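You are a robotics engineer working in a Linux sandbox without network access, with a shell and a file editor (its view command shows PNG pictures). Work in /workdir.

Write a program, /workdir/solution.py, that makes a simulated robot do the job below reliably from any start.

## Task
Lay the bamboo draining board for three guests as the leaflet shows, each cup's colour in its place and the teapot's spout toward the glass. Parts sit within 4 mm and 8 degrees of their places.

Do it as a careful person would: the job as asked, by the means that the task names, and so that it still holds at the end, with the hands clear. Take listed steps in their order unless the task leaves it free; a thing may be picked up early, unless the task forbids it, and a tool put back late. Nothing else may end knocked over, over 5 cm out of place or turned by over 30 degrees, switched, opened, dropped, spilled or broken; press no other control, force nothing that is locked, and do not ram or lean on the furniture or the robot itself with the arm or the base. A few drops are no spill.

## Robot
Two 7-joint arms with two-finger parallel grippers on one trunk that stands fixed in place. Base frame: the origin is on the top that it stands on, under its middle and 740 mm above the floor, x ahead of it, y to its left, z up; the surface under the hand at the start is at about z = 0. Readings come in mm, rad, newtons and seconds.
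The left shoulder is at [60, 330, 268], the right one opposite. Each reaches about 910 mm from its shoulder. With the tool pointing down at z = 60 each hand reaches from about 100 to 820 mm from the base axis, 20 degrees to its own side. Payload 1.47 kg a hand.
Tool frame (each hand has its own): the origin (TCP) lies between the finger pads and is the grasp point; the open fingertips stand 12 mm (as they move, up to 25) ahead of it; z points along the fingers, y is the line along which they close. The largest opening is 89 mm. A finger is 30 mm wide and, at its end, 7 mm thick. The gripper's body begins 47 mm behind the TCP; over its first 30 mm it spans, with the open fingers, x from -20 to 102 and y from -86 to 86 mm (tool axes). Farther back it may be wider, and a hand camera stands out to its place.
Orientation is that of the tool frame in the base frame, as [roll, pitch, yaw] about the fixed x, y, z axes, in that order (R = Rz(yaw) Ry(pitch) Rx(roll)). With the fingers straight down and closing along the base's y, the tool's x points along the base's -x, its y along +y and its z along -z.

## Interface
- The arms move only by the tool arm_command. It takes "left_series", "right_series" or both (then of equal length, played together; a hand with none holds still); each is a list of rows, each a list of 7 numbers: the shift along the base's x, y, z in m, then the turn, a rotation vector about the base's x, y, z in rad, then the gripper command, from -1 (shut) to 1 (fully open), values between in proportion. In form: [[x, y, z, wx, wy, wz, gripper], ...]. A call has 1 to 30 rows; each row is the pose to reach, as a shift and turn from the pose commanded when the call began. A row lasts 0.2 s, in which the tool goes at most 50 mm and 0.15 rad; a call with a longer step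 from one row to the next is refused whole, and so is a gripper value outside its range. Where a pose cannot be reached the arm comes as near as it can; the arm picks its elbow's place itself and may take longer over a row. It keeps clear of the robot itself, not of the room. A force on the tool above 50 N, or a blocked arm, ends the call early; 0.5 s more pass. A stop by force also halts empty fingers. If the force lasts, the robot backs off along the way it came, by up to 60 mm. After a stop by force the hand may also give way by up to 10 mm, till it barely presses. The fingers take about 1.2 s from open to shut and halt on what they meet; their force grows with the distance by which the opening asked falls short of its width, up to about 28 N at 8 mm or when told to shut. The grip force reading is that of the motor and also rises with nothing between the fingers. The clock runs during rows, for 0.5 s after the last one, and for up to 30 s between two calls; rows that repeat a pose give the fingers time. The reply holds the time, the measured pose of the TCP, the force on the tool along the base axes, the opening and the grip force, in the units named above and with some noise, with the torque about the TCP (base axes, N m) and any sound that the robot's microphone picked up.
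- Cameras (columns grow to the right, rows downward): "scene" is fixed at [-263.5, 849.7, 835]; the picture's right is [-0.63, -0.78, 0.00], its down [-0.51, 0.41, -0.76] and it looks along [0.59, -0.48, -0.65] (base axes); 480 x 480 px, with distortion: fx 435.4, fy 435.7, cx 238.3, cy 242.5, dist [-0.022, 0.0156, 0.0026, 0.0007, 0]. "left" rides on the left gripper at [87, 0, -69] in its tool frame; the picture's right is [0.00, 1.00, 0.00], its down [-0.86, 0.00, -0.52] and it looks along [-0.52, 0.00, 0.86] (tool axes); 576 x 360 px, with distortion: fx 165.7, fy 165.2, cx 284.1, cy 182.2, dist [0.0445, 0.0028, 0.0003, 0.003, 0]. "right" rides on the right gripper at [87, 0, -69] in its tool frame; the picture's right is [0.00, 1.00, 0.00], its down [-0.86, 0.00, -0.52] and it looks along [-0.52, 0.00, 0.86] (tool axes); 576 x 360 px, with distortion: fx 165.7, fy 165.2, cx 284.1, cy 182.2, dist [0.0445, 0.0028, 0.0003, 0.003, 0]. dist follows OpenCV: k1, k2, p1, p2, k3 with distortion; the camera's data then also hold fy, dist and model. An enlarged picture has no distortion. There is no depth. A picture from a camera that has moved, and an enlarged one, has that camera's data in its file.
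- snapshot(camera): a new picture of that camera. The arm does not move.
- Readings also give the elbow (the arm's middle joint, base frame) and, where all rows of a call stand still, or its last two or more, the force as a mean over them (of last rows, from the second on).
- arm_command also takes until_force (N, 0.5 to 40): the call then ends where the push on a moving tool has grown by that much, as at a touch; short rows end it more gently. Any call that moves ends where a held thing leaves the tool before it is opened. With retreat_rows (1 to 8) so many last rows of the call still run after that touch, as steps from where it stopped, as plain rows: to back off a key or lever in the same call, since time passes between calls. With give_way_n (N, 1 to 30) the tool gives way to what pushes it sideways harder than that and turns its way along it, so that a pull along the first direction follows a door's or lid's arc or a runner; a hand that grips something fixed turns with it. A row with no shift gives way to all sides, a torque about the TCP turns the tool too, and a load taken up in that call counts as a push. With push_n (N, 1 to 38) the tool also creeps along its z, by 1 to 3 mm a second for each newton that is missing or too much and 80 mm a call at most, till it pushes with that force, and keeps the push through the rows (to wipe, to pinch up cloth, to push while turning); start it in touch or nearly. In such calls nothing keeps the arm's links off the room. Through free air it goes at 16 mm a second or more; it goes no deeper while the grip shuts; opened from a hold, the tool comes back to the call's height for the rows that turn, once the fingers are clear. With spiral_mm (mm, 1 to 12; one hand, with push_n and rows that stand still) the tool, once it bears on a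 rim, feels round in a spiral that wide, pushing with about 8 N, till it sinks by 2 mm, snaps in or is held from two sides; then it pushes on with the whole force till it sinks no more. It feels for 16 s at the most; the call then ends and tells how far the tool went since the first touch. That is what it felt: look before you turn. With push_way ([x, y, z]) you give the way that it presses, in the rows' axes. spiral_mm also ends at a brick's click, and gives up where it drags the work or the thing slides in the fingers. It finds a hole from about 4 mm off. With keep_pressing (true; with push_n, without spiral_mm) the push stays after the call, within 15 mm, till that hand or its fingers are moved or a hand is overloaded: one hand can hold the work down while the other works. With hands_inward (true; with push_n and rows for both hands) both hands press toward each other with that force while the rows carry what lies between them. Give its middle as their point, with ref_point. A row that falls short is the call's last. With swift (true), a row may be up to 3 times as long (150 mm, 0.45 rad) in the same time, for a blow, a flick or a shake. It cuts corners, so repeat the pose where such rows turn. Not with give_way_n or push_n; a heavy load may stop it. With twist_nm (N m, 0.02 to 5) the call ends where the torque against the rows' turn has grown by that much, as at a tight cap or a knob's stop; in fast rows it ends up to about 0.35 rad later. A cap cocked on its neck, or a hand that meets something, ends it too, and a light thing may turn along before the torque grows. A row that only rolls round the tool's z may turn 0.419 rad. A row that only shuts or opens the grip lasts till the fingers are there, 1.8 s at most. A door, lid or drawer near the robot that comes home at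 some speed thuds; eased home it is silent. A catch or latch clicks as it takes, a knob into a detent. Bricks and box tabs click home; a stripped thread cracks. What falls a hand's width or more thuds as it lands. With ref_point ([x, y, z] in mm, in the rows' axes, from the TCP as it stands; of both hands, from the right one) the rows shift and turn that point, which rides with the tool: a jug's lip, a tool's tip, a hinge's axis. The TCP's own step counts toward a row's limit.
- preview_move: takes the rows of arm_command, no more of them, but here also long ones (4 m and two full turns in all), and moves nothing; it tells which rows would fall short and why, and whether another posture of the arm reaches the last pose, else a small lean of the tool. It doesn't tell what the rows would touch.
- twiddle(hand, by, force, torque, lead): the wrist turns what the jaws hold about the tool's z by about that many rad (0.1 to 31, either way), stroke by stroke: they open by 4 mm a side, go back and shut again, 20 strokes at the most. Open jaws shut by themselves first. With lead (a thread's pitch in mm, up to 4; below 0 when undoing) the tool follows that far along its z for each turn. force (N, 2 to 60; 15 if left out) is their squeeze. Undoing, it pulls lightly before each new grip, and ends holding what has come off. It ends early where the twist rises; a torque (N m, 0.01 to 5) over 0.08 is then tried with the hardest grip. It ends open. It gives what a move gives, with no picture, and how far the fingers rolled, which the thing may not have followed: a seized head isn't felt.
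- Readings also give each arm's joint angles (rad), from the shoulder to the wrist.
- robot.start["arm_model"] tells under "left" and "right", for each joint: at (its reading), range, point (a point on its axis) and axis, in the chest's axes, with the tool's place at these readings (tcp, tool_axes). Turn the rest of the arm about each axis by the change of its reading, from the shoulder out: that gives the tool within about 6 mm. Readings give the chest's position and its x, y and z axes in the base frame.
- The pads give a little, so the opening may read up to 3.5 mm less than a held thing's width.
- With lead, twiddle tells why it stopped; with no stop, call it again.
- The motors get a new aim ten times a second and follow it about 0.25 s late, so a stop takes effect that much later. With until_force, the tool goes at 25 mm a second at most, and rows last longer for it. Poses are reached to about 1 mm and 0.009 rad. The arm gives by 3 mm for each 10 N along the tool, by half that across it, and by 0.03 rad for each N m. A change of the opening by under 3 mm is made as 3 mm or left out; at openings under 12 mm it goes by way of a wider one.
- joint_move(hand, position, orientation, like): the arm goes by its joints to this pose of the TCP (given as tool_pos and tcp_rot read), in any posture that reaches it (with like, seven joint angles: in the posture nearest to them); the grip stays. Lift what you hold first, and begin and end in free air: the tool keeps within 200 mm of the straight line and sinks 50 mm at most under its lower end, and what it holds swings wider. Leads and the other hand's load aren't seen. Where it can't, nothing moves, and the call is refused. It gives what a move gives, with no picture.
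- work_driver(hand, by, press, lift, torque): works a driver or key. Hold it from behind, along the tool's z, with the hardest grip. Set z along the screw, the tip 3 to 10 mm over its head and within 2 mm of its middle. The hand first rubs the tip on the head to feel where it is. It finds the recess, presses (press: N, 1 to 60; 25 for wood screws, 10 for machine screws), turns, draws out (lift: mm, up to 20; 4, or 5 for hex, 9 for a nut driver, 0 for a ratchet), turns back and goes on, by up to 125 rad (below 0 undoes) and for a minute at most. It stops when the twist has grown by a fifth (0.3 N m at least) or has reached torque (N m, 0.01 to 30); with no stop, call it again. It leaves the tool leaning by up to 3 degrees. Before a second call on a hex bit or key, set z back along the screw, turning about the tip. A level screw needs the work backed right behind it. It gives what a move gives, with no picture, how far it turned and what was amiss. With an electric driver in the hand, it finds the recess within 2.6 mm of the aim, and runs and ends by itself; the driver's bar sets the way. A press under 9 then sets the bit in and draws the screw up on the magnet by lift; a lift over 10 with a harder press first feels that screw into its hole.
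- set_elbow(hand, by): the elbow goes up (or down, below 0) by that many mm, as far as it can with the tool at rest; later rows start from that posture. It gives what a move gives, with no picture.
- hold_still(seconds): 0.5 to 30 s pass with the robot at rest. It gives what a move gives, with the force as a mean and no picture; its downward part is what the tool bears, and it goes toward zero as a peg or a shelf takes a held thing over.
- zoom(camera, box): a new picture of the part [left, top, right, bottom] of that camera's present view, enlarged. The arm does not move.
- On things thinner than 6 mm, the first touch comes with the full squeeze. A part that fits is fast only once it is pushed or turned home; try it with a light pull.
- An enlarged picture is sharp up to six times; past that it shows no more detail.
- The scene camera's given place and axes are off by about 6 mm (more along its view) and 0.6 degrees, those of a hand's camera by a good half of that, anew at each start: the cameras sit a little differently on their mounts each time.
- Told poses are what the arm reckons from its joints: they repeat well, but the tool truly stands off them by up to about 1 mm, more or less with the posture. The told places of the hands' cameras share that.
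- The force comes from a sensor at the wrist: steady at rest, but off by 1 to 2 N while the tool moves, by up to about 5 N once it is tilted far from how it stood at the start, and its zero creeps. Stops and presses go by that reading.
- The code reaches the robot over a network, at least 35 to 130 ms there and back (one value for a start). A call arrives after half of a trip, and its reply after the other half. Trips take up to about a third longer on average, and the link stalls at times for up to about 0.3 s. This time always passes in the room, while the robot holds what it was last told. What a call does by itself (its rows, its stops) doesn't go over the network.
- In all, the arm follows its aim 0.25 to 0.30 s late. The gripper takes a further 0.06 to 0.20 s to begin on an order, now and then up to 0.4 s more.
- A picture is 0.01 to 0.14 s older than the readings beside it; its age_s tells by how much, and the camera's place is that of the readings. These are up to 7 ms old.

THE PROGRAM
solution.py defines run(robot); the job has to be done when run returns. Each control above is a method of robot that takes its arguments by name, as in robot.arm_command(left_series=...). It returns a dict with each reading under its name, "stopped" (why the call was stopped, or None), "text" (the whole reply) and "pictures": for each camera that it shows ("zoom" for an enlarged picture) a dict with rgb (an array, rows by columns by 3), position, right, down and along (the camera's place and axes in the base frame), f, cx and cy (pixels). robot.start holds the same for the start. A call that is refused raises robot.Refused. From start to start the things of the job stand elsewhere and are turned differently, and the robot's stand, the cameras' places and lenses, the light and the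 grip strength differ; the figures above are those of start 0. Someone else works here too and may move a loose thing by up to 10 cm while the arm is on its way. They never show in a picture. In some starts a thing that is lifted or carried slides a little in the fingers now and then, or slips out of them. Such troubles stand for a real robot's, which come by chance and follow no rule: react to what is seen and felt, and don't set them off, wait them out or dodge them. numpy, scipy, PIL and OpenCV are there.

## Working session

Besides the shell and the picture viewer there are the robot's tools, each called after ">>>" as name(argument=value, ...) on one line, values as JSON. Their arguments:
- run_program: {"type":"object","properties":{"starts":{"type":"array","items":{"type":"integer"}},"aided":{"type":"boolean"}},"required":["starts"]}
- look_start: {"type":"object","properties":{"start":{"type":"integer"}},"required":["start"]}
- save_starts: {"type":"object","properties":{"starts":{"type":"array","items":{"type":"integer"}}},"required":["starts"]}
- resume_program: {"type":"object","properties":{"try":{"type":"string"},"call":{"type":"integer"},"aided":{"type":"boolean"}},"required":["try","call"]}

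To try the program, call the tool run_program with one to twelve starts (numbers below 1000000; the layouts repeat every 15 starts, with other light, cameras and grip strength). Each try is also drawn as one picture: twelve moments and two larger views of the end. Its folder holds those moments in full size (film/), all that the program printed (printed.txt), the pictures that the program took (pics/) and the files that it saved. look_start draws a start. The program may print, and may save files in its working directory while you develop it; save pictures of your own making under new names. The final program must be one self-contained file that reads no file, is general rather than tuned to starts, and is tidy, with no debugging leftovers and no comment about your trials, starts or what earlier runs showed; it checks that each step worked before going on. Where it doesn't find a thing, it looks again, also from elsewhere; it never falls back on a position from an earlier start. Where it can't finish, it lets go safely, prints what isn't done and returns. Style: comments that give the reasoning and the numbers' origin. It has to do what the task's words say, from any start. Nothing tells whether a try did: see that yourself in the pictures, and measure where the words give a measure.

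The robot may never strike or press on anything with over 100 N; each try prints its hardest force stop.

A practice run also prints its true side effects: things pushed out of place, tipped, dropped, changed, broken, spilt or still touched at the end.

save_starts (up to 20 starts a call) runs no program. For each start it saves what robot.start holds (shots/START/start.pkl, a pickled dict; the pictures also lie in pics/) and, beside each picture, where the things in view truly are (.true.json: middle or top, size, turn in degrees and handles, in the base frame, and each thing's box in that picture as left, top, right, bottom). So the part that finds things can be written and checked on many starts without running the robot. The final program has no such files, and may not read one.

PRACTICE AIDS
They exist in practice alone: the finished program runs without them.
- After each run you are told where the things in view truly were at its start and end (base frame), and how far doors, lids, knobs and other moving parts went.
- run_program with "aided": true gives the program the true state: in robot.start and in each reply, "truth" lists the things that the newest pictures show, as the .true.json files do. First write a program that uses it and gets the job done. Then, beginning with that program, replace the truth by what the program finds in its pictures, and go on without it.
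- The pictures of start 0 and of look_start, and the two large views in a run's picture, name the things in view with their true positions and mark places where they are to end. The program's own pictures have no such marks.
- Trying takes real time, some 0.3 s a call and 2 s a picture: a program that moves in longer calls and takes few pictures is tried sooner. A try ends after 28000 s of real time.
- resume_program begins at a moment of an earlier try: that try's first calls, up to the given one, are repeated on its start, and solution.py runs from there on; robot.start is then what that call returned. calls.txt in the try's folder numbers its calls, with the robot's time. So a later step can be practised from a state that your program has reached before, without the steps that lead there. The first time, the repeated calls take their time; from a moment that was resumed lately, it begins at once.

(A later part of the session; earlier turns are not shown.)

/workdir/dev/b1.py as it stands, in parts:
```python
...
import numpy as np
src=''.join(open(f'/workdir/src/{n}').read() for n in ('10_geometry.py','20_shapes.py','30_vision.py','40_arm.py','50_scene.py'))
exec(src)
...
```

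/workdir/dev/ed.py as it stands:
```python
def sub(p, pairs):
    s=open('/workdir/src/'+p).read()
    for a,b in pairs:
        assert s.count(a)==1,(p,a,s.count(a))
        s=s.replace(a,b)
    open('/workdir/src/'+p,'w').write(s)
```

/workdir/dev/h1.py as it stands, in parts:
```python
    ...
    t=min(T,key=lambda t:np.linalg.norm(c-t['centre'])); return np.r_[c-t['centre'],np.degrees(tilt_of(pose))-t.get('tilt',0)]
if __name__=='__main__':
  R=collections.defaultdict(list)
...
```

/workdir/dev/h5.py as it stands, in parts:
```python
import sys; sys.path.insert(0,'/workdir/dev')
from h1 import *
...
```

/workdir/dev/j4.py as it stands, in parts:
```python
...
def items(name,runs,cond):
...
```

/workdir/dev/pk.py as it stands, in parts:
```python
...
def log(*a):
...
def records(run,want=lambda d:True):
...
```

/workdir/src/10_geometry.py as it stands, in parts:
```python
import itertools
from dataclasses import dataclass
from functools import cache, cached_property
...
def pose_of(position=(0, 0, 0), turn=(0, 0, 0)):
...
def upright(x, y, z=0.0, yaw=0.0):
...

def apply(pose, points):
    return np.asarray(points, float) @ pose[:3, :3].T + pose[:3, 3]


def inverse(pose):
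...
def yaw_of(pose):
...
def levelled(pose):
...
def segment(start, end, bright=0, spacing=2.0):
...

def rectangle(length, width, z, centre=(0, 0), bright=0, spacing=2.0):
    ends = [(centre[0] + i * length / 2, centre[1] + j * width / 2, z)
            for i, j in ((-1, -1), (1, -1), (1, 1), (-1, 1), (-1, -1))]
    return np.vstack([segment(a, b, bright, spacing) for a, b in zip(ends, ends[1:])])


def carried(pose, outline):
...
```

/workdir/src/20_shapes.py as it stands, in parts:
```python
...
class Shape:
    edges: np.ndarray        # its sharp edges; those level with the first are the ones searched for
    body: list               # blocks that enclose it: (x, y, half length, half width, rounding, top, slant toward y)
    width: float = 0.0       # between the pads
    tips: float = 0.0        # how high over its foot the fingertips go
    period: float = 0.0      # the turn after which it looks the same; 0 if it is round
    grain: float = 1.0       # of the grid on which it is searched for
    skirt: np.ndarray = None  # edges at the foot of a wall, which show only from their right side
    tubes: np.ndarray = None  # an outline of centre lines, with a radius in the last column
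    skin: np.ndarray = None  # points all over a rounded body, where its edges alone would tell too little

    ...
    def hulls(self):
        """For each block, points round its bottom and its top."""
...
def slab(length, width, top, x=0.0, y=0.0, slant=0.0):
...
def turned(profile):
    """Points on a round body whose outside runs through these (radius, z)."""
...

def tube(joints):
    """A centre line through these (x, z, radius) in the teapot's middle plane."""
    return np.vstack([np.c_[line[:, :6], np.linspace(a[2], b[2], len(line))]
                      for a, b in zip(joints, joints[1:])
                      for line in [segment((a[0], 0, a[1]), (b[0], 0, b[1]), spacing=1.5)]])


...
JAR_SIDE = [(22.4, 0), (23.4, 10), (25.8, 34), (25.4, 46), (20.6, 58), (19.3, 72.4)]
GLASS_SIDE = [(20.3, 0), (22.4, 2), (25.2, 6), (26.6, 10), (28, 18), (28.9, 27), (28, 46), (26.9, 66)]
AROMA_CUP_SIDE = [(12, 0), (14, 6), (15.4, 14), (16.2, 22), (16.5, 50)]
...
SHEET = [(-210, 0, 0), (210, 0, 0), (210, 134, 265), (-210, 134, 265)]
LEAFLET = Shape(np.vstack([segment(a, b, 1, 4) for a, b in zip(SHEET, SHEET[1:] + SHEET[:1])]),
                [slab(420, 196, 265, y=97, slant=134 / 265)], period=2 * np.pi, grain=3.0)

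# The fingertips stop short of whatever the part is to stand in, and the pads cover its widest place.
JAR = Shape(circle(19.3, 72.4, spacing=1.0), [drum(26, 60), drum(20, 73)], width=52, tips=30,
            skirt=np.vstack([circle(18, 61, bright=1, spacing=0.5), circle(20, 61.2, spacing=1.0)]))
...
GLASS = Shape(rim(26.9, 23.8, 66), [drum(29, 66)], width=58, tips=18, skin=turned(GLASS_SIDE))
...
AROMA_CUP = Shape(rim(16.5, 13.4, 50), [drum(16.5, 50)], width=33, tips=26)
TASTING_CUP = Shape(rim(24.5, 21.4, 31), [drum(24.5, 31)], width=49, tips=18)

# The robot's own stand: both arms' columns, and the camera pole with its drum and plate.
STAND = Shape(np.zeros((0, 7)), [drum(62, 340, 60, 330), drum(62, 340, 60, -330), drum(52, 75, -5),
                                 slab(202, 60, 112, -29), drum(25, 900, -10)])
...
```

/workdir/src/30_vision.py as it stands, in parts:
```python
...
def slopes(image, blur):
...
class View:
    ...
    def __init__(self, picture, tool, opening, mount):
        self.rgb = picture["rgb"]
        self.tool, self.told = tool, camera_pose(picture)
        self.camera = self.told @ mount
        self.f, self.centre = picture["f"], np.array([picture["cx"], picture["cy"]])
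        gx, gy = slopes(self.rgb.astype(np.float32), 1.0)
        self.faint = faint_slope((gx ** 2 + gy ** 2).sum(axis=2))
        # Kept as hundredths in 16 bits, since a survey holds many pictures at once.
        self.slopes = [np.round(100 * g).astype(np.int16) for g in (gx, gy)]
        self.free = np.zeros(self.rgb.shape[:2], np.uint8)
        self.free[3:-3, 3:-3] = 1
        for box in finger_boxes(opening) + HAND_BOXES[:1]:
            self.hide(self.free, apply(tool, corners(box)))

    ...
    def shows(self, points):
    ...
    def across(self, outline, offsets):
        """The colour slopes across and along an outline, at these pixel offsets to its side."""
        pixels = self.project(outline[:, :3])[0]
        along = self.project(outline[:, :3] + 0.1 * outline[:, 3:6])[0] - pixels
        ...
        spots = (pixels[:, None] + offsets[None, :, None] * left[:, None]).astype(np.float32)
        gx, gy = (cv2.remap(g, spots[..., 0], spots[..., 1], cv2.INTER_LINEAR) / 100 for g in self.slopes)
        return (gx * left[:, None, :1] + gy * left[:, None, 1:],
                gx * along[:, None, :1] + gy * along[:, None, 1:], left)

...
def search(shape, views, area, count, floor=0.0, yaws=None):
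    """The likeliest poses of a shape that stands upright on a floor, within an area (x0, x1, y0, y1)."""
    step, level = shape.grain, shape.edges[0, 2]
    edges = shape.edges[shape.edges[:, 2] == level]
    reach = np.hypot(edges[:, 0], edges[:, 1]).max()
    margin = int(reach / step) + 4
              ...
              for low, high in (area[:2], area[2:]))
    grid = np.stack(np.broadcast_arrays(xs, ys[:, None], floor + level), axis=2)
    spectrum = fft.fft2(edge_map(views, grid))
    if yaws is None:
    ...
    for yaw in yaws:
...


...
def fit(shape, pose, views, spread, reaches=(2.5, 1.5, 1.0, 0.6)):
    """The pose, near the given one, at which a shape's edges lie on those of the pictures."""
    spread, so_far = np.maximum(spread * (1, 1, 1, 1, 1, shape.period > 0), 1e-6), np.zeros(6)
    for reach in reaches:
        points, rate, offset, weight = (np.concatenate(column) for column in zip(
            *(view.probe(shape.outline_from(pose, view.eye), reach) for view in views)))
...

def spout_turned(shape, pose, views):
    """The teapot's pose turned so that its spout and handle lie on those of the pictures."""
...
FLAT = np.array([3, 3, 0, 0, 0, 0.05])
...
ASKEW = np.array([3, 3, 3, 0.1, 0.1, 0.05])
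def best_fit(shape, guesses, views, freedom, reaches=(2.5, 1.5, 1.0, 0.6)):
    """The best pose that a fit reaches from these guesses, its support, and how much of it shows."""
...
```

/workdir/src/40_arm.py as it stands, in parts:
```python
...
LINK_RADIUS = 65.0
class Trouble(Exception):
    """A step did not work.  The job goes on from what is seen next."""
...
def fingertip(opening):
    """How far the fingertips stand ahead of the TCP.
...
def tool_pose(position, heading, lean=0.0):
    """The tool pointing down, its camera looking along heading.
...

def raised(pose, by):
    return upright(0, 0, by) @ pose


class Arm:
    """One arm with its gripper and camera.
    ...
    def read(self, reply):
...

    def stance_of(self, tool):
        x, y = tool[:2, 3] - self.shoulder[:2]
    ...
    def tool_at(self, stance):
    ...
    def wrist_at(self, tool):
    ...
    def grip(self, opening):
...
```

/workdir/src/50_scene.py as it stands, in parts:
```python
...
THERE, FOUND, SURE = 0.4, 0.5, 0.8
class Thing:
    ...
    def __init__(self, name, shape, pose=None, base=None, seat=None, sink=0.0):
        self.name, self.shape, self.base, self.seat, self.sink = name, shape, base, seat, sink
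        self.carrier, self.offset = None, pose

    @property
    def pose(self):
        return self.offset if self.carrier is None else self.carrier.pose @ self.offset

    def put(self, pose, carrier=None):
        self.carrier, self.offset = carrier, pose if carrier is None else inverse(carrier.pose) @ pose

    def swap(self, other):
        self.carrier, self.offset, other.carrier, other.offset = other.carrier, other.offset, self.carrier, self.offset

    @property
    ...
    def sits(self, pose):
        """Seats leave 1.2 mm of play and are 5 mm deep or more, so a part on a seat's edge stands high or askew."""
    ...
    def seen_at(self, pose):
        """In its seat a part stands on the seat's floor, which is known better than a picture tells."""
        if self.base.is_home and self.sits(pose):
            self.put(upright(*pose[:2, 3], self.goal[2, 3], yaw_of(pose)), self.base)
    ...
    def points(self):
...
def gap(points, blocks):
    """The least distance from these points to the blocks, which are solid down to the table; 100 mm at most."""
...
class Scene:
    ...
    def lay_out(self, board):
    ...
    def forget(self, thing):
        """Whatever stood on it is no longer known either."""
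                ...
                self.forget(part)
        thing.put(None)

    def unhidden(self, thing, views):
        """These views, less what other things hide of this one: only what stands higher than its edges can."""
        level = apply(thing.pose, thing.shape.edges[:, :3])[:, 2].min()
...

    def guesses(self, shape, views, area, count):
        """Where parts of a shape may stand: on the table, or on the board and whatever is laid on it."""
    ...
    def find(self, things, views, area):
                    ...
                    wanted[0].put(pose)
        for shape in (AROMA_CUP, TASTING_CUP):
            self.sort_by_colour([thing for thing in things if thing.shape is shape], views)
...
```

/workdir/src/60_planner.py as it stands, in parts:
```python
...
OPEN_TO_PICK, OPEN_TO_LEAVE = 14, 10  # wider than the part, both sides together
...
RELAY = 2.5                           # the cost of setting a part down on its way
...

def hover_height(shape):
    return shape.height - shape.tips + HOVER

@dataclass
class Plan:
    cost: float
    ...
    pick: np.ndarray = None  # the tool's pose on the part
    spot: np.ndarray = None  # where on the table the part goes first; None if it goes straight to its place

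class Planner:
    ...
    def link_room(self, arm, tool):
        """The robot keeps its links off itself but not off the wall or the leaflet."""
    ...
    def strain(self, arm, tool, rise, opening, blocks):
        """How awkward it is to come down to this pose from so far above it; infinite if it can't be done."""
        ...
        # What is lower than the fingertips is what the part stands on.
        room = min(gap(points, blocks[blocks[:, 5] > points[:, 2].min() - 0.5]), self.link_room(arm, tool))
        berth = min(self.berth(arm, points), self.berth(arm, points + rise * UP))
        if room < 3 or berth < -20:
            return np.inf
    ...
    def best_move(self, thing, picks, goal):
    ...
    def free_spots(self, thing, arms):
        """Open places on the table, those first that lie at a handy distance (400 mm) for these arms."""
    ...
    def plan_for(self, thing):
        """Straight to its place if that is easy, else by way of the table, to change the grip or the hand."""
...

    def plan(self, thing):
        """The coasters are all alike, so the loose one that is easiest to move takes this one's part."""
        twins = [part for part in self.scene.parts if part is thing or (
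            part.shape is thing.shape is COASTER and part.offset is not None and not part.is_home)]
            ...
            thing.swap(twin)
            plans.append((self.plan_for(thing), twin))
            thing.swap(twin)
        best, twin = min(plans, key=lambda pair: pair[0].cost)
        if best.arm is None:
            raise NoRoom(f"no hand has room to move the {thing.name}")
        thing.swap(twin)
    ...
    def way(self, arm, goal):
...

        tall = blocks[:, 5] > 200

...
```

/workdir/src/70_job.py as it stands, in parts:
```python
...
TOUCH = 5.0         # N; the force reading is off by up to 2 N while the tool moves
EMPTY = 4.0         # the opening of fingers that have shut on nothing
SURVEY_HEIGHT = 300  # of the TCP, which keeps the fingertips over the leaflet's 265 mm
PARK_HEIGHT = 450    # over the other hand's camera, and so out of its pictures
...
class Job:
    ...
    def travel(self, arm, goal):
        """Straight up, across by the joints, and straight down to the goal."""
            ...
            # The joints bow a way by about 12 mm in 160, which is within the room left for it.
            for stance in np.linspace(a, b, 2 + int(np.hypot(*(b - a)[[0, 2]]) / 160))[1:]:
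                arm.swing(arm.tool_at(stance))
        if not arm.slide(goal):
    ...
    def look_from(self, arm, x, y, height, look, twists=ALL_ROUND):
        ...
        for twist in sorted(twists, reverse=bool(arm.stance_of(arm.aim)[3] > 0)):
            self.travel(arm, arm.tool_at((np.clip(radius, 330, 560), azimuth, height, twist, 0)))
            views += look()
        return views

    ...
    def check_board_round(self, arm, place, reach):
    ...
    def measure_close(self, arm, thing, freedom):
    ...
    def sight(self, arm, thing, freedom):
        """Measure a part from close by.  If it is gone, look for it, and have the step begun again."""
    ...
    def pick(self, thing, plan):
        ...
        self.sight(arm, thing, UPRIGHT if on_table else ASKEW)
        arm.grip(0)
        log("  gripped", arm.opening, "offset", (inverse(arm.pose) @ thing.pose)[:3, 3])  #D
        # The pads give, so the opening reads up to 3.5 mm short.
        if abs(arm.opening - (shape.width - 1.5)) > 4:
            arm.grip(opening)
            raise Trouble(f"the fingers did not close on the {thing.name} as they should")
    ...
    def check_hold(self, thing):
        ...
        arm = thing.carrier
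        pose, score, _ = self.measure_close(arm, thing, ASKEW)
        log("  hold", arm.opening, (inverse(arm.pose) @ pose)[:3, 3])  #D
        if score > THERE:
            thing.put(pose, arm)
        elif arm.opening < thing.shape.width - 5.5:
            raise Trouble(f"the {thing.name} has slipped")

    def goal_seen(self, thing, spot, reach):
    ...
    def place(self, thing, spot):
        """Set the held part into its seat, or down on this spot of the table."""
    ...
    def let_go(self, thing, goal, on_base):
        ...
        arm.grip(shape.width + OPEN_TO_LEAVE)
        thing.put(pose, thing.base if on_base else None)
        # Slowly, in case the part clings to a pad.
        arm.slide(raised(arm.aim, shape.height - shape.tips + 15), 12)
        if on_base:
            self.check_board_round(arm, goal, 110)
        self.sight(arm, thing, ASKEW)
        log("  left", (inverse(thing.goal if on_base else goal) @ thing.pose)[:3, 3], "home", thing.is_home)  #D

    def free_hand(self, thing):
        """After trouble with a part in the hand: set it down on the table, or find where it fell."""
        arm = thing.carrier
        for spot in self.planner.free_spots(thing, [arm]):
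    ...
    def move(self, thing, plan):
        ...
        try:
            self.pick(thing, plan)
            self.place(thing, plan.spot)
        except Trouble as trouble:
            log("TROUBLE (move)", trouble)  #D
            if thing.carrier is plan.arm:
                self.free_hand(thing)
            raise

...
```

```bash
cd /workdir && python3 - <<'E'
import sys; sys.path.insert(0,'dev')
from ed import sub
sub('10_geometry.py',[('''def apply(pose, points):''','''def raised(pose, by):
    return upright(0, 0, by) @ pose


def apply(pose, points):'''),
('''def rectangle(length, width, z, centre=(0, 0), bright=0, spacing=2.0):
    ends = [(centre[0] + i * length / 2, centre[1] + j * width / 2, z)
            for i, j in ((-1, -1), (1, -1), (1, 1), (-1, 1), (-1, -1))]
    return np.vstack([segment(a, b, bright, spacing) for a, b in zip(ends, ends[1:])])
''','''def polygon(ends, bright=0, spacing=2.0):
    return np.vstack([segment(a, b, bright, spacing) for a, b in zip(ends, ends[1:] + ends[:1])])


def rectangle(length, width, z, centre=(0, 0), bright=0, spacing=2.0):
    return polygon([(centre[0] + i * length / 2, centre[1] + j * width / 2, z)
                    for i, j in ((-1, -1), (1, -1), (1, 1), (-1, 1))], bright, spacing)
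''')])
sub('20_shapes.py',[
('''    edges: np.ndarray        # its sharp edges; those level with the first are the ones searched for
''','''    edges: np.ndarray        # its sharp edges
'''),
('''
    @property
    def height(self):''','''    plan: np.ndarray = None  # the level outline that is searched for; by default the edges level with the first
    stands: np.ndarray = None  # of a part on its side: where its upright frame lies

    def __post_init__(self):
        if self.plan is None:
            self.plan = self.edges[self.edges[:, 2] == self.edges[:1, 2]]

    @property
    def height(self):'''),
('@dataclass\nclass Shape','@dataclass(eq=False)\nclass Shape'),
('''def tube(joints):''','''def on_its_side(shape, side, tilt):
    """A round part as it lies, tilted so far: the origin is under its middle, and x points to its mouth."""
    stands = pose_of(turn=(0, tilt, 0)) @ pose_of((0, 0, -shape.height / 2))
    stands = raised(stands, -apply(stands, turned(side))[:, 2].min())
    skin = apply(stands, turned(side))
    ends = [(z - shape.height / 2, sign * radius, shape.width / 2) for sign in (1, -1) for radius, z in side[::sign]]
    return Shape(carried(stands, shape.edges), [slab(2 * abs(skin[:, 0]).max(), shape.width, skin[:, 2].max())],
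                 width=shape.width, tips=shape.width / 2 - 12, period=2 * np.pi, grain=2.0,
                 skin=skin, plan=polygon(ends), stands=stands)


def tube(joints):'''),
("LEAFLET = Shape(np.vstack([segment(a, b, 1, 4) for a, b in zip(SHEET, SHEET[1:] + SHEET[:1])]),\n                [slab","LEAFLET = Shape(polygon(SHEET, 1, 4), [slab"),
("width=52, tips=30","width=52, tips=25"),
('''
# The robot's own stand''','''
# What is taller than its foot is wide may tip over if it slips, and then rests on the stretch of its side under its weight.
FALLEN = {JAR: on_its_side(JAR, JAR_SIDE, 1.47), GLASS: on_its_side(GLASS, GLASS_SIDE, 1.43),
          AROMA_CUP: on_its_side(AROMA_CUP, AROMA_CUP_SIDE, 1.53)}

# The robot's own stand'''),
])
sub('30_vision.py',[
('''        # Kept as hundredths in 16 bits, since a survey holds many pictures at once.
        self.slopes = [np.round(100 * g).astype(np.int16) for g in (gx, gy)]
''',''),
('''        gx, gy = (cv2.remap(g, spots[..., 0], spots[..., 1], cv2.INTER_LINEAR) / 100 for g in self.slopes)
''','''        # The slopes are worked out afresh for just this patch, since a survey holds a hundred pictures at once.
        x0, y0 = np.maximum(spots.min(axis=(0, 1)) - 5, 0).astype(int).tolist()
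        x1, y1 = (spots.max(axis=(0, 1)) + 7).astype(int)
        gx, gy = (cv2.remap(g, spots[..., 0] - x0, spots[..., 1] - y0, cv2.INTER_LINEAR)
                  for g in slopes(self.rgb[y0:y1, x0:x1].astype(np.float32), 1.0))
'''),
('''    step, level = shape.grain, shape.edges[0, 2]
    edges = shape.edges[shape.edges[:, 2] == level]
''','''    step, edges = shape.grain, shape.plan
'''),
("floor + level), axis=2)","floor + edges[0, 2]), axis=2)"),
])
sub('40_arm.py',[('''def raised(pose, by):
    return upright(0, 0, by) @ pose


''',''),
('''    def stance_of(self, tool):''','''    @property
    def is_empty(self):
        """Fingers with nothing between them reach the opening that they are asked for."""
        return self.opening < self.asked + 1 or "left the tool" in (self.stopped or "")

    def stance_of(self, tool):''')])
sub('50_scene.py',[
('''        self.name, self.shape, self.base, self.seat, self.sink = name, shape, base, seat, sink
''','''        self.name, self.kind, self.base, self.seat, self.sink = name, shape, base, seat, sink
        self.shape = shape  # its kind, unless it lies on its side
'''),
('''    @property
    def goal(self):''','''    @property
    def has_fallen(self):
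        return self.shape is not self.kind

    def stand_up(self):
        """Count it as an upright part again, wherever it is."""
        self.shape, self.offset = self.kind, self.offset @ self.shape.stands

    @property
    def goal(self):'''),
("if self.base.is_home and self.sits(pose):","if self.base.is_home and not self.has_fallen and self.sits(pose):"),
('''        thing.put(None)

    def unhidden''','''        thing.put(None)
        thing.shape = thing.kind

    def unhidden'''),
])
s=open('src/50_scene.py').read()
a=s.index("    def guesses(self"); b=s.index("        for shape in (AROMA_CUP, TASTING_CUP):")
s=s[:a]+'''    def guesses(self, kind, views, area, count):
        """(shape, pose, freedom) for where parts of a kind may be: on the table, or on the board and what is laid on it."""
        board, outline = np.array(self.board.blocks()), self.board.points
        x0, y0 = np.maximum(area[::2], outline[:, :2].min(axis=0))
        x1, y1 = np.minimum(area[1::2], outline[:, :2].max(axis=0))
        # An outline is still found from 3 mm above or below, so levels 6 mm apart miss nothing.
        seats = [part.goal[2, 3] + up for part in self.parts if part.kind is kind and part.base.is_home for up in (0, 6)]
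        levels = {6 * round(level / 6) - 1 for level in (29, 35, 41, 47, *seats)} if self.begun and x0 < x1 and y0 < y1 else ()
        for shape in (kind, FALLEN[kind]) if self.begun and kind in FALLEN else (kind,):
            found = [(pose, FLAT) for pose in search(shape, views, area, count) if gap(pose[None, :3, 3], board) > 0]
            found += [(pose, ASKEW) for level in levels for pose in search(shape, views, (x0, x1, y0, y1), 2, level)]
            for pose, freedom in found:
                if shape is kind:
                    yield shape, pose, freedom
                else:
                    # From above, its two ends look much alike, and from aside its outline is some millimetres off.
                    for end in (0, np.pi):
                        yield shape, fit(shape, pose @ upright(0, 0, 0, end), showing(shape, pose, views), 3 * FLAT, (8, 5, 3)), FLAT

    def find(self, things, views, area):
        """Give poses to these lost parts: the best borne out among those that stand clear of all else."""
        candidates = []
        for kind, count in Counter(thing.kind for thing in things).items():
            for shape, pose, freedom in self.guesses(kind, views, area, 3 + 2 * count):
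                pose, score, seen = best_fit(shape, [pose], showing(shape, pose, views), freedom)
                if score > FOUND and seen > 0.5:
                    # A longer outline is less likely to match by chance, or to match a part of something else.
                    candidates.append((score * np.sqrt(len(shape.edges)), kind, shape, pose))
        log("   candidates", [(round(c[0] / np.sqrt(len(c[2].edges)), 2), c[1] is not c[2], c[3][:3, 3].round().tolist()) for c in candidates] if len(things) < 4 else "")  #D
        for _, kind, shape, pose in sorted(candidates, key=lambda candidate: -candidate[0]):
            for thing in [thing for thing in things if thing.kind is kind and thing.offset is None][:1]:
                # Its middle, from just above where a seat would hold it, must be free of all else.
                core = np.maximum(np.vstack([shape.hulls[0] * 0.7, (0, 0, 0)]), (-np.inf, -np.inf, thing.sink + 2))
                if gap(apply(pose, core), self.blocks()) > 0:
                    thing.shape = shape
                    thing.put(pose)
'''+s[b:]
open('src/50_scene.py','w').write(s)
sub('10_geometry.py',[("from dataclasses","from collections import Counter\nfrom dataclasses")])
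sub('30_vision.py',[('''def spout_turned(''','''def showing(shape, pose, views):
    return [view for view in views if view.shows(apply(pose, shape.plan[::4, :3])).any()]


def spout_turned('''),
('''    for reach in reaches:
        points, rate''','''    for reach in reaches if views else ():
        points, rate''')])
sub('60_planner.py',[
('''def hover_height(shape):''','''def slanted_grip(shape):
    """For a part on its side: the tool leans 45 degrees toward its mouth, and as far the other way once it stands.

    The pads' lower corners then lie 19 mm under their middles, and the camera
    comes down to 39 mm under the TCP, so the pads go 38 mm up the part.
    """
    x, _, z = apply(shape.stands, (0, 0, 38))
    return tool_pose((x, 0, max(z, 23)), 0, -np.pi / 4) @ pose_of((0, 0, 12 - fingertip(shape.width)))


def hover_height(shape):'''),
('''        room = min(gap(points, blocks[blocks[:, 5] > points[:, 2].min() - 0.5]), self.link_room(arm, tool))
''','''        room = min(gap(points, blocks[blocks[:, 5] > points[:, 2].min() - 0.5]), self.link_room(arm, tool),
                   gap(arm.wrist_at(tool)[None], blocks[blocks[:, 5] < TALL]) - LINK_RADIUS)
'''),
("if room < 3 or berth < -20:","if room < 3 or berth < -20 or points[:, 2].min() < 1:"),
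("tall = blocks[:, 5] > 200","tall = blocks[:, 5] > TALL"),
('''LEANS =''','''TALL = 200.0                          # the stand, the leaflet and the wall are taller, the parts lower
LEANS ='''),
('''    def plan(self, thing):
        """The coasters are all alike, so the loose one that is easiest to move takes this one's part."""
''','''    def plan_upright(self, thing):
        """Stand a fallen part up where it lies, or first carry it to where there is room for that."""
        shape, blocks = thing.shape, self.scene.blocks(thing)

        def from_here(pose):
            tool = pose @ slanted_grip(shape)
            return min((Plan(self.strain(arm, tool, hover_height(shape), shape.width + OPEN_TO_PICK, blocks), arm, tool)
                        for arm in self.arms), key=lambda plan: plan.cost)

        best, picks = from_here(levelled(thing.pose)), self.picks(thing, levelled(thing.pose))
        for spot in self.free_spots(thing, [picks[0][1]]) if picks and best.cost > RELAY else []:
            first = self.best_move(thing, picks, spot)
            cost = first.cost + RELAY + from_here(spot).cost
            if cost < best.cost:
                best = Plan(cost, first.arm, first.pick, spot)
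        return best

    def plan(self, thing):
        """The coasters are all alike, so the loose one that is easiest to move takes this one's part."""
'''),
("plans.append((self.plan_for(thing), twin))","plans.append((self.plan_upright(thing) if thing.has_fallen else self.plan_for(thing), twin))"),
('''        if best.arm is None:
            raise NoRoom''','''        if best.cost == np.inf:
            raise NoRoom'''),
("# where on the table the part goes first; None if it goes straight to its place","# where on the table the part goes first; None if it goes straight to its place or onto its foot"),
])
sub('70_job.py',[
('''EMPTY = 4.0         # the opening of fingers that have shut on nothing
''','''SQUEEZE = 5.0       # mm, for about 17 N; fingers told to shut would snap at a part as it slips, and throw it over
'''),
('''            for stance in np.linspace(a, b, 2 + int(np.hypot(*(b - a)[[0, 2]]) / 160))[1:]:
''','''            # A leaning tool strays from the blend as it twists or tips, so it goes in shorter pieces too.
            radius, _, height, twist, lean = abs(b - a)
            pieces = 1 + int(max(np.hypot(radius, height) / 160, lean / 0.55, twist * max(abs(a[4]), abs(b[4])) / 0.8))
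            for stance in np.linspace(a, b, pieces + 1)[1:]:
'''),
('''            self.travel(arm, arm.tool_at((np.clip(radius, 330, 560), azimuth, height, twist, 0)))
            views += look()
''','''            # Near the other arm the robot may refuse; a look from farther back then has to do.
            for limit in (560, 460, 360):
                try:
                    self.travel(arm, arm.tool_at((np.clip(radius, 330, limit), azimuth, height, twist, 0)))
                except OutOfReach:
                    continue
                views += look()
                break
'''),
('''        arm.grip(0)
        log("  gripped"''','''        arm.grip(shape.width - SQUEEZE)
        log("  gripped"'''),
('''        # The pads give, so the opening reads up to 3.5 mm short.
        if abs(arm.opening - (shape.width - 1.5)) > 4:
''','''        if arm.is_empty or arm.opening > shape.width + 2.5:
'''),
('''        pose, score, _ = self.measure_close(arm, thing, ASKEW)
        log("  hold", arm.opening, (inverse(arm.pose) @ pose)[:3, 3])  #D
        if score > THERE:
            thing.put(pose, arm)
        elif arm.opening < thing.shape.width - 5.5:
            raise Trouble(f"the {thing.name} has slipped")
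''','''        if arm.is_empty:
            raise Trouble(f"the {thing.name} has slipped")
        # In the slanted grip the rim is seen edge-on, which tells nothing sure.
        if abs(thing.offset[2, 2]) > 0.8:
            pose, score, _ = self.measure_close(arm, thing, ASKEW)
            log("  hold", arm.opening, (inverse(arm.pose) @ pose)[:3, 3])  #D
            if score > THERE:
                thing.put(pose, arm)
'''),
('''        thing.put(pose, thing.base if on_base else None)
''','''        thing.put(pose if on_base else upright(*pose[:2, 3], goal[2, 3], yaw_of(pose)), thing.base if on_base else None)
'''),
('''            self.check_board_round(arm, goal, 110)
        self.sight(arm, thing, ASKEW)
''','''            self.check_board_round(arm, goal, 110)
            self.sight(arm, thing, ASKEW)
'''),
('''        """After trouble with a part in the hand: set it down on the table, or find where it fell."""
''','''        """Set a held part down anywhere on the table, or find where it fell."""
'''),
('''            arm.grip(0)
            if arm.opening < EMPTY:
                x, y = thing.pose[:2, 3]
                self.scene.forget(thing)
''','''            if arm.is_empty:
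                # It may have landed between the fingertips.
                arm.grip(thing.shape.width + OPEN_TO_LEAVE)
                x, y = thing.pose[:2, 3]
                self.scene.forget(thing)
'''),
('''            self.pick(thing, plan)
            self.place(thing, plan.spot)
''','''            self.pick(thing, plan)
            if thing.has_fallen and plan.spot is None:
                thing.stand_up()
                self.free_hand(thing)
            else:
                self.place(thing, plan.spot)
'''),
])
E
cat > dev/h7.py <<'E'
import sys; sys.path.insert(0,'/workdir/dev')
from pk import *
import time
def scene_of(d):
    sc=Scene(); sc.lay_out(d['known']['board']); sc.begun=True
    if 'leaflet' in d['known']: sc.leaflet.put(d['known']['leaflet'])
    for p in sc.parts:
        if p.name in d['known'] and p.name not in d['names']: p.put(d['known'][p.name]); p.seen_at(p.pose)
    return sc
if __name__=='__main__':
  for a in sys.argv[1:]:
    run,ns=a.split(':'); ns=[int(n) for n in ns.split(',')]
    for d in records(run,lambda d:d['n'] in ns):
        sc=scene_of(d); t=time.time(); L=[p for p in sc.parts if p.name in d['names']]
        sc.find(L,d['views'],d['area']); print(d['n'],round(time.time()-t,1),[(p.name,p.has_fallen,round(np.degrees(yaw_of(p.pose)))) for p in L if p.offset is not None])
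E
python3 dev/h7.py 013_start16:38,42,43,44 016_start67:92
```

```text
   candidates [(np.float64(0.62), True, [240.0, -195.0, -0.0]), (np.float64(0.5), True, [285.0, 23.0, 41.0])]
   find 0 [('glass', [240.0, -195.0, -0.0])]
38 3.9 [('glass', True, 101)]
   candidates []
   find 0 [('glass', None)]
42 4.5 []
   candidates []
   find 0 [('glass', None)]
43 3.4 []
   candidates []
   find 0 [('glass', None)]
44 3.6 []
   candidates [(np.float64(0.83), False, [319.0, 542.0, -0.0]), (np.float64(0.86), False, [193.0, 553.0, 0.0])]
   find 0 [("green cups' coaster", [193.0, 553.0, 0.0])]
92 1.2 [("green cups' coaster", False, 33)]
```

```bash
cd /workdir && ls && wc -l src/*.py && cat build.sh && cat src/10_geometry.py src/20_shapes.py
```

```text
build.sh
dev
lg.sh
log.txt
mont.py
pics
runs
shots
solution.py
src
start0
tab.py
  103 src/10_geometry.py
  187 src/20_shapes.py
  294 src/30_vision.py
  204 src/40_arm.py
  221 src/50_scene.py
  224 src/60_planner.py
  439 src/70_job.py
 1672 total
#!/bin/sh
# build.sh        -> dev build with logging;  build.sh final -> clean build
cd /workdir
if [ "$1" = final ]; then cat src/*.py | grep -v '#D$' > solution.py; else cat src/*.py dev/hooks.py $1 > solution.py; fi
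python3 -c "import ast;ast.parse(open('solution.py').read())"
import itertools
from collections import Counter
from dataclasses import dataclass
from functools import cache, cached_property

import cv2
import numpy as np
from scipy import fft, ndimage
from scipy.spatial import Delaunay
from scipy.spatial.transform import Rotation

# ---------------------------------------------------------------------------
# Geometry.  Lengths are in mm, angles in rad, poses are 4 x 4 matrices.
# ---------------------------------------------------------------------------

UP = np.array([0.0, 0.0, 1.0])


def pose_of(position=(0, 0, 0), turn=(0, 0, 0)):
    pose = np.eye(4)
    pose[:3, :3] = Rotation.from_rotvec(turn).as_matrix()
    pose[:3, 3] = position
    return pose


def upright(x, y, z=0.0, yaw=0.0):
    return pose_of((x, y, z), (0, 0, yaw))


def raised(pose, by):
    return upright(0, 0, by) @ pose


def apply(pose, points):
    return np.asarray(points, float) @ pose[:3, :3].T + pose[:3, 3]


def inverse(pose):
    return np.linalg.inv(pose)


def nudged(pose, step):
    """The pose shifted by step[:3] and turned about its own origin by step[3:]."""
    moved = pose_of(pose[:3, 3] + step[:3], step[3:])
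    moved[:3, :3] = moved[:3, :3] @ pose[:3, :3]
    return moved


def yaw_of(pose):
    return np.arctan2(pose[1, 0], pose[0, 0])


def tilt_of(pose):
    return np.arccos(np.clip(pose[2, 2], -1, 1))


def levelled(pose):
    return upright(*pose[:3, 3], yaw_of(pose))


def apart(a, b):
    """Distance between two poses as seen from above."""
    return np.hypot(*(a[:2, 3] - b[:2, 3]))


def wrap(angle, period=2 * np.pi):
    return (angle + period / 2) % period - period / 2


def corners(box):
    """The eight corners of a box given as (x0, x1, y0, y1, z0, z1)."""
    return np.array(list(itertools.product(box[0:2], box[2:4], box[4:6])), float)


# An outline is an array with one row for each edge point: its place, its
# tangent, and +1 / -1 / 0 for a brighter left side / right side / either.

def circle(radius, z, centre=(0, 0), bright=0, spacing=2.0):
    angle = np.linspace(0, 2 * np.pi, max(16, int(2 * np.pi * radius / spacing)), endpoint=False)
    cos, sin, one = np.cos(angle), np.sin(angle), np.ones_like(angle)
    return np.c_[centre[0] + radius * cos, centre[1] + radius * sin, z * one, -sin, cos, 0 * one, bright * one]


def segment(start, end, bright=0, spacing=2.0):
    start, end = np.array(start, float), np.array(end, float)
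    length = np.linalg.norm(end - start)
    count = max(1, int(length / spacing))
    points = start + np.outer((np.arange(count) + 0.5) / count, end - start)
    return np.c_[points, np.tile((end - start) / length, (count, 1)), np.full(count, bright)]


def polygon(ends, bright=0, spacing=2.0):
    return np.vstack([segment(a, b, bright, spacing) for a, b in zip(ends, ends[1:] + ends[:1])])


def rectangle(length, width, z, centre=(0, 0), bright=0, spacing=2.0):
    return polygon([(centre[0] + i * length / 2, centre[1] + j * width / 2, z)
                    for i, j in ((-1, -1), (1, -1), (1, 1), (-1, 1))], bright, spacing)


def carried(pose, outline):
    return np.c_[apply(pose, outline[:, :3]), outline[:, 3:6] @ pose[:3, :3].T, outline[:, 6]]



# ---------------------------------------------------------------------------
# The things of the job.  Their sizes are measured from close pictures; each
# has its origin in the middle of its foot, and z up.
# ---------------------------------------------------------------------------

@dataclass(eq=False)
class Shape:
    edges: np.ndarray        # its sharp edges
    body: list               # blocks that enclose it: (x, y, half length, half width, rounding, top, slant toward y)
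    width: float = 0.0       # between the pads
    tips: float = 0.0        # how high over its foot the fingertips go
    period: float = 0.0      # the turn after which it looks the same; 0 if it is round
    grain: float = 1.0       # of the grid on which it is searched for
    skirt: np.ndarray = None  # edges at the foot of a wall, which show only from their right side
    tubes: np.ndarray = None  # an outline of centre lines, with a radius in the last column
    skin: np.ndarray = None  # points all over a rounded body, where its edges alone would tell too little
    plan: np.ndarray = None  # the level outline that is searched for; by default the edges level with the first
    stands: np.ndarray = None  # of a part on its side: where its upright frame lies

    def __post_init__(self):
        if self.plan is None:
            self.plan = self.edges[self.edges[:, 2] == self.edges[:1, 2]]

    @property
    def height(self):
        return max(block[5] for block in self.body)

    @property
    def radius(self):
        return max(np.hypot(abs(x) + length, abs(y) + width) + rounding for x, y, length, width, rounding, *_ in self.body)

    @cached_property
    def hulls(self):
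        """For each block, points round its bottom and its top."""
        ring = circle(1.0, 0.0)[:, :2] @ pose_of(turn=(0, 0, 0.01))[:2, :2]
        return [np.array([(u, v + slant * z, z) for u, v in (x, y) + np.sign(ring) * (length, width) + rounding * ring
                          for z in (0, top)]) for x, y, length, width, rounding, top, slant in self.body]

    def with_silhouette(self, outline, pose, eye):
        """This outline less what the rounded body hides, and that body's own outline against what lies behind it."""
        sight = apply(pose, self.skin) - eye
        middle = sight.mean(axis=0)
        axes = Rotation.align_vectors([UP], [middle])[0].as_matrix()

        def flat(rays):
            return (np.linalg.norm(middle) * (rays @ axes[:2].T) / (rays @ axes[2])[:, None]).astype(np.float32)

        ring = sight[cv2.convexHull(flat(sight), returnPoints=False)[:, 0]]
        ring = np.vstack([ring, ring[0]])
        way = np.r_[0, np.cumsum(np.linalg.norm(np.diff(flat(ring), axis=0), axis=1))]
        points = np.array([np.interp(np.arange(0, way[-1], 1.0), way, column) for column in ring.T]).T
        rays = points / np.linalg.norm(points, axis=1, keepdims=True)
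        along = np.roll(rays, -1, axis=0) - np.roll(rays, 1, axis=0)
        along /= np.linalg.norm(along, axis=1, keepdims=True)
        edges = outline[:, :3] - eye
        hidden = ((edges - middle) @ middle > 0) & (Delaunay(flat(ring)).find_simplex(flat(edges)) >= 0)
        return np.vstack([outline[~hidden], np.c_[eye + points, along, np.zeros(len(points))]])

    def turned_like(self, pose, other):
        """Of the poses in which it looks the same, the one that is turned most nearly like the other."""
        turn = yaw_of(inverse(pose) @ other)
        return pose @ upright(0, 0, 0, turn - wrap(turn, self.period) if self.period else turn)

    def tube_outline(self, pose, eye):
        """Round tubes have no edges; their sides lie square to the line of sight."""
        lines = carried(pose, self.tubes)
        side = np.cross(lines[:, 3:6], lines[:, :3] - eye)
        side *= lines[:, 6:] / np.linalg.norm(side, axis=1, keepdims=True)
        outline = np.vstack([np.c_[lines[:, :3] + sign * side, lines[:, 3:6], np.zeros(len(lines))] for sign in (-1, 1)])
        # Behind the belly they are hidden, and before it they are clay on clay.
        sight = outline[:, :3] - eye
        miss = np.linalg.norm(np.cross(sight, apply(pose, BELLY) - eye), axis=1) / np.linalg.norm(sight, axis=1)
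        return outline[miss > self.width / 2 + 3]

    def outline_from(self, pose, eye):
        outlines = [carried(pose, self.edges)]
        if self.skirt is not None:
            skirt = carried(pose, self.skirt)
            sight = eye - skirt[:, :3]
            facing = (np.cross(skirt[:, 3:6], pose[:3, 2]) * sight).sum(axis=1) / np.linalg.norm(sight, axis=1)
            outlines.append(skirt[facing > 0.15])
        if self.tubes is not None:
            outlines.append(self.tube_outline(pose, eye))
        return np.vstack(outlines) if self.skin is None else self.with_silhouette(np.vstack(outlines), pose, eye)


def drum(radius, top, x=0.0, y=0.0):
    return x, y, 0.0, 0.0, radius, top, 0.0


def slab(length, width, top, x=0.0, y=0.0, slant=0.0):
    return x, y, length / 2, width / 2, 0.0, top, slant


def rim(outer, inner, z):
    return np.vstack([circle(outer, z, spacing=1.5), circle(inner, z, spacing=1.5)])


def turned(profile):
    """Points on a round body whose outside runs through these (radius, z)."""
    return np.vstack([circle(radius, z)[:, :3] for radius, z in profile])


def on_its_side(shape, side, tilt):
    """A round part as it lies, tilted so far: the origin is under its middle, and x points to its mouth."""
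    stands = pose_of(turn=(0, tilt, 0)) @ pose_of((0, 0, -shape.height / 2))
    stands = raised(stands, -apply(stands, turned(side))[:, 2].min())
    skin = apply(stands, turned(side))
    ends = [(z - shape.height / 2, sign * radius, shape.width / 2) for sign in (1, -1) for radius, z in side[::sign]]
    return Shape(carried(stands, shape.edges), [slab(2 * abs(skin[:, 0]).max(), shape.width, skin[:, 2].max())],
                 width=shape.width, tips=shape.width / 2 - 12, period=2 * np.pi, grain=2.0,
                 skin=skin, plan=polygon(ends), stands=stands)


def tube(joints):
    """A centre line through these (x, z, radius) in the teapot's middle plane."""
    return np.vstack([np.c_[line[:, :6], np.linspace(a[2], b[2], len(line))]
                      for a, b in zip(joints, joints[1:])
                      for line in [segment((a[0], 0, a[1]), (b[0], 0, b[1]), spacing=1.5)]])


BOARD_TOP, POCKET_FLOOR = 35.0, 29.0
BELLY = (0, 0, 28)
JAR_SIDE = [(22.4, 0), (23.4, 10), (25.8, 34), (25.4, 46), (20.6, 58), (19.3, 72.4)]
GLASS_SIDE = [(20.3, 0), (22.4, 2), (25.2, 6), (26.6, 10), (28, 18), (28.9, 27), (28, 46), (26.9, 66)]
AROMA_CUP_SIDE = [(12, 0), (14, 6), (15.4, 14), (16.2, 22), (16.5, 50)]
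TASTING_CUP_SIDE = [(12.5, 0), (18.2, 10), (23, 26), (24.5, 31)]
SPOUT = [(30, 19, 6.0), (41, 26, 5.0), (46, 39, 3.9), (52, 47, 3.2)]
HANDLE = [(-40 + 12 * np.cos(angle), 29 + 12 * np.sin(angle), 2.8) for angle in np.radians(np.arange(45, 316, 15))]

# The board's x runs to the robot's right and its y away from the robot.  Its
# top is brighter than the table and than the pockets, which tells the pockets'
# rims from their floors' edges.  The drain slots are too narrow to measure by.
BOARD = Shape(np.vstack([rectangle(360, 220, BOARD_TOP, bright=1, spacing=3)]
                        + [circle(radius, BOARD_TOP, (x, 48), -1) for x, radius in ((-118, 25.2), (0, 30.2), (118, 22.2))]
                        + [rectangle(102.4, 54.4, BOARD_TOP, (x, -66), -1, 3) for x in (-113, 0, 113)]),
              [slab(360, 220, BOARD_TOP)], period=2 * np.pi, grain=3.0)

# The leaflet is an A3 sheet that leans back on a stand; its origin is the middle of its lower edge.
SHEET = [(-210, 0, 0), (210, 0, 0), (210, 134, 265), (-210, 134, 265)]
LEAFLET = Shape(polygon(SHEET, 1, 4), [slab(420, 196, 265, y=97, slant=134 / 265)], period=2 * np.pi, grain=3.0)

# The fingertips stop short of whatever the part is to stand in, and the pads cover its widest place.
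JAR = Shape(circle(19.3, 72.4, spacing=1.0), [drum(26, 60), drum(20, 73)], width=52, tips=25,
            skirt=np.vstack([circle(18, 61, bright=1, spacing=0.5), circle(20, 61.2, spacing=1.0)]))
REST = Shape(rim(29, 20.2, 18), [drum(29, 18)], width=58, tips=8)
GLASS = Shape(rim(26.9, 23.8, 66), [drum(29, 66)], width=58, tips=18, skin=turned(GLASS_SIDE))
TEAPOT = Shape(rim(19.9, 16.8, 50), [drum(29, 50), slab(112, 12, 50)], width=58, tips=15, period=2 * np.pi,
               tubes=np.vstack([tube(SPOUT), tube(HANDLE)]))
LID = Shape(np.vstack([circle(21, 8.8, spacing=1.0), circle(4, 29.2, spacing=1.0)]), [drum(21, 16), drum(7.5, 29)],
            width=14.5, tips=18, skirt=circle(21, 7, spacing=1.0),
            skin=turned([(5.6, 17), (7, 20), (7.1, 24.5), (4, 29.2)]))
SIEVE = Shape(rim(29.4, 26.3, 26), [drum(29.5, 26)], width=59, tips=18.5)
COASTER = Shape(np.vstack([rectangle(99.3, 51.3, 17), circle(13.6, 17, (-26, 0)), circle(13.6, 17, (26, 0))]),
                [slab(100, 52, 17)], width=52, tips=8, period=np.pi, grain=1.5)
AROMA_CUP = Shape(rim(16.5, 13.4, 50), [drum(16.5, 50)], width=33, tips=26)
TASTING_CUP = Shape(rim(24.5, 21.4, 31), [drum(24.5, 31)], width=49, tips=18)

# What is taller than its foot is wide may tip over if it slips, and then rests on the stretch of its side under its weight.
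FALLEN = {JAR: on_its_side(JAR, JAR_SIDE, 1.47), GLASS: on_its_side(GLASS, GLASS_SIDE, 1.43),
          AROMA_CUP: on_its_side(AROMA_CUP, AROMA_CUP_SIDE, 1.53)}

# The robot's own stand: both arms' columns, and the camera pole with its drum and plate.
STAND = Shape(np.zeros((0, 7)), [drum(62, 340, 60, 330), drum(62, 340, 60, -330), drum(52, 75, -5),
                                 slab(202, 60, 112, -29), drum(25, 900, -10)])
# The table is 1400 by 850 mm, with the board near its middle and a wall at its left end.
TABLE_HALF, TABLE_FRONT = 690.0, 760.0
WALL = Shape(np.zeros((0, 7)), [slab(3000, 100, 2000, y=50)])

# The guests' colours from the left, as log(green / red) and log(blue / green) inside a cup.
# A colour cast moves these by up to 0.2, under half of the way from one to another.
TINTS = {"green": (0.4, -0.38), "white": (0.0, -0.1), "blue": (0.58, 0.63)}

# The leaflet's steps in their order: the part, its shape, what it stands on,
# its foot's place on that, and how deep it sinks in there.  The teapot's x is
# its spout, and the glass lies toward the board's +x.
STEPS = ([("leaf jar", JAR, "board", (-118, 48, POCKET_FLOOR), 6),
          ("pot rest", REST, "board", (0, 48, POCKET_FLOOR), 6),
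          ("glass", GLASS, "board", (118, 48, POCKET_FLOOR), 6),
          ("teapot", TEAPOT, "pot rest", (0, 0, 13), 5),
          ("sieve", SIEVE, "glass", (0, 0, 50.2), 16),
          ("lid", LID, "teapot", (0, 0, 42.6), 7)]
         + [(f"{guest} cups' coaster", COASTER, "board", (113 * (k - 1), -66, POCKET_FLOOR), 6) for k, guest in enumerate(TINTS)]
         + [(f"{guest} aroma cup", AROMA_CUP, f"{guest} cups' coaster", (-26, 0, 12.1), 5) for guest in TINTS]
         + [(f"{guest} tasting cup", TASTING_CUP, f"{guest} cups' coaster", (26, 0, 12.1), 5) for guest in TINTS])
```

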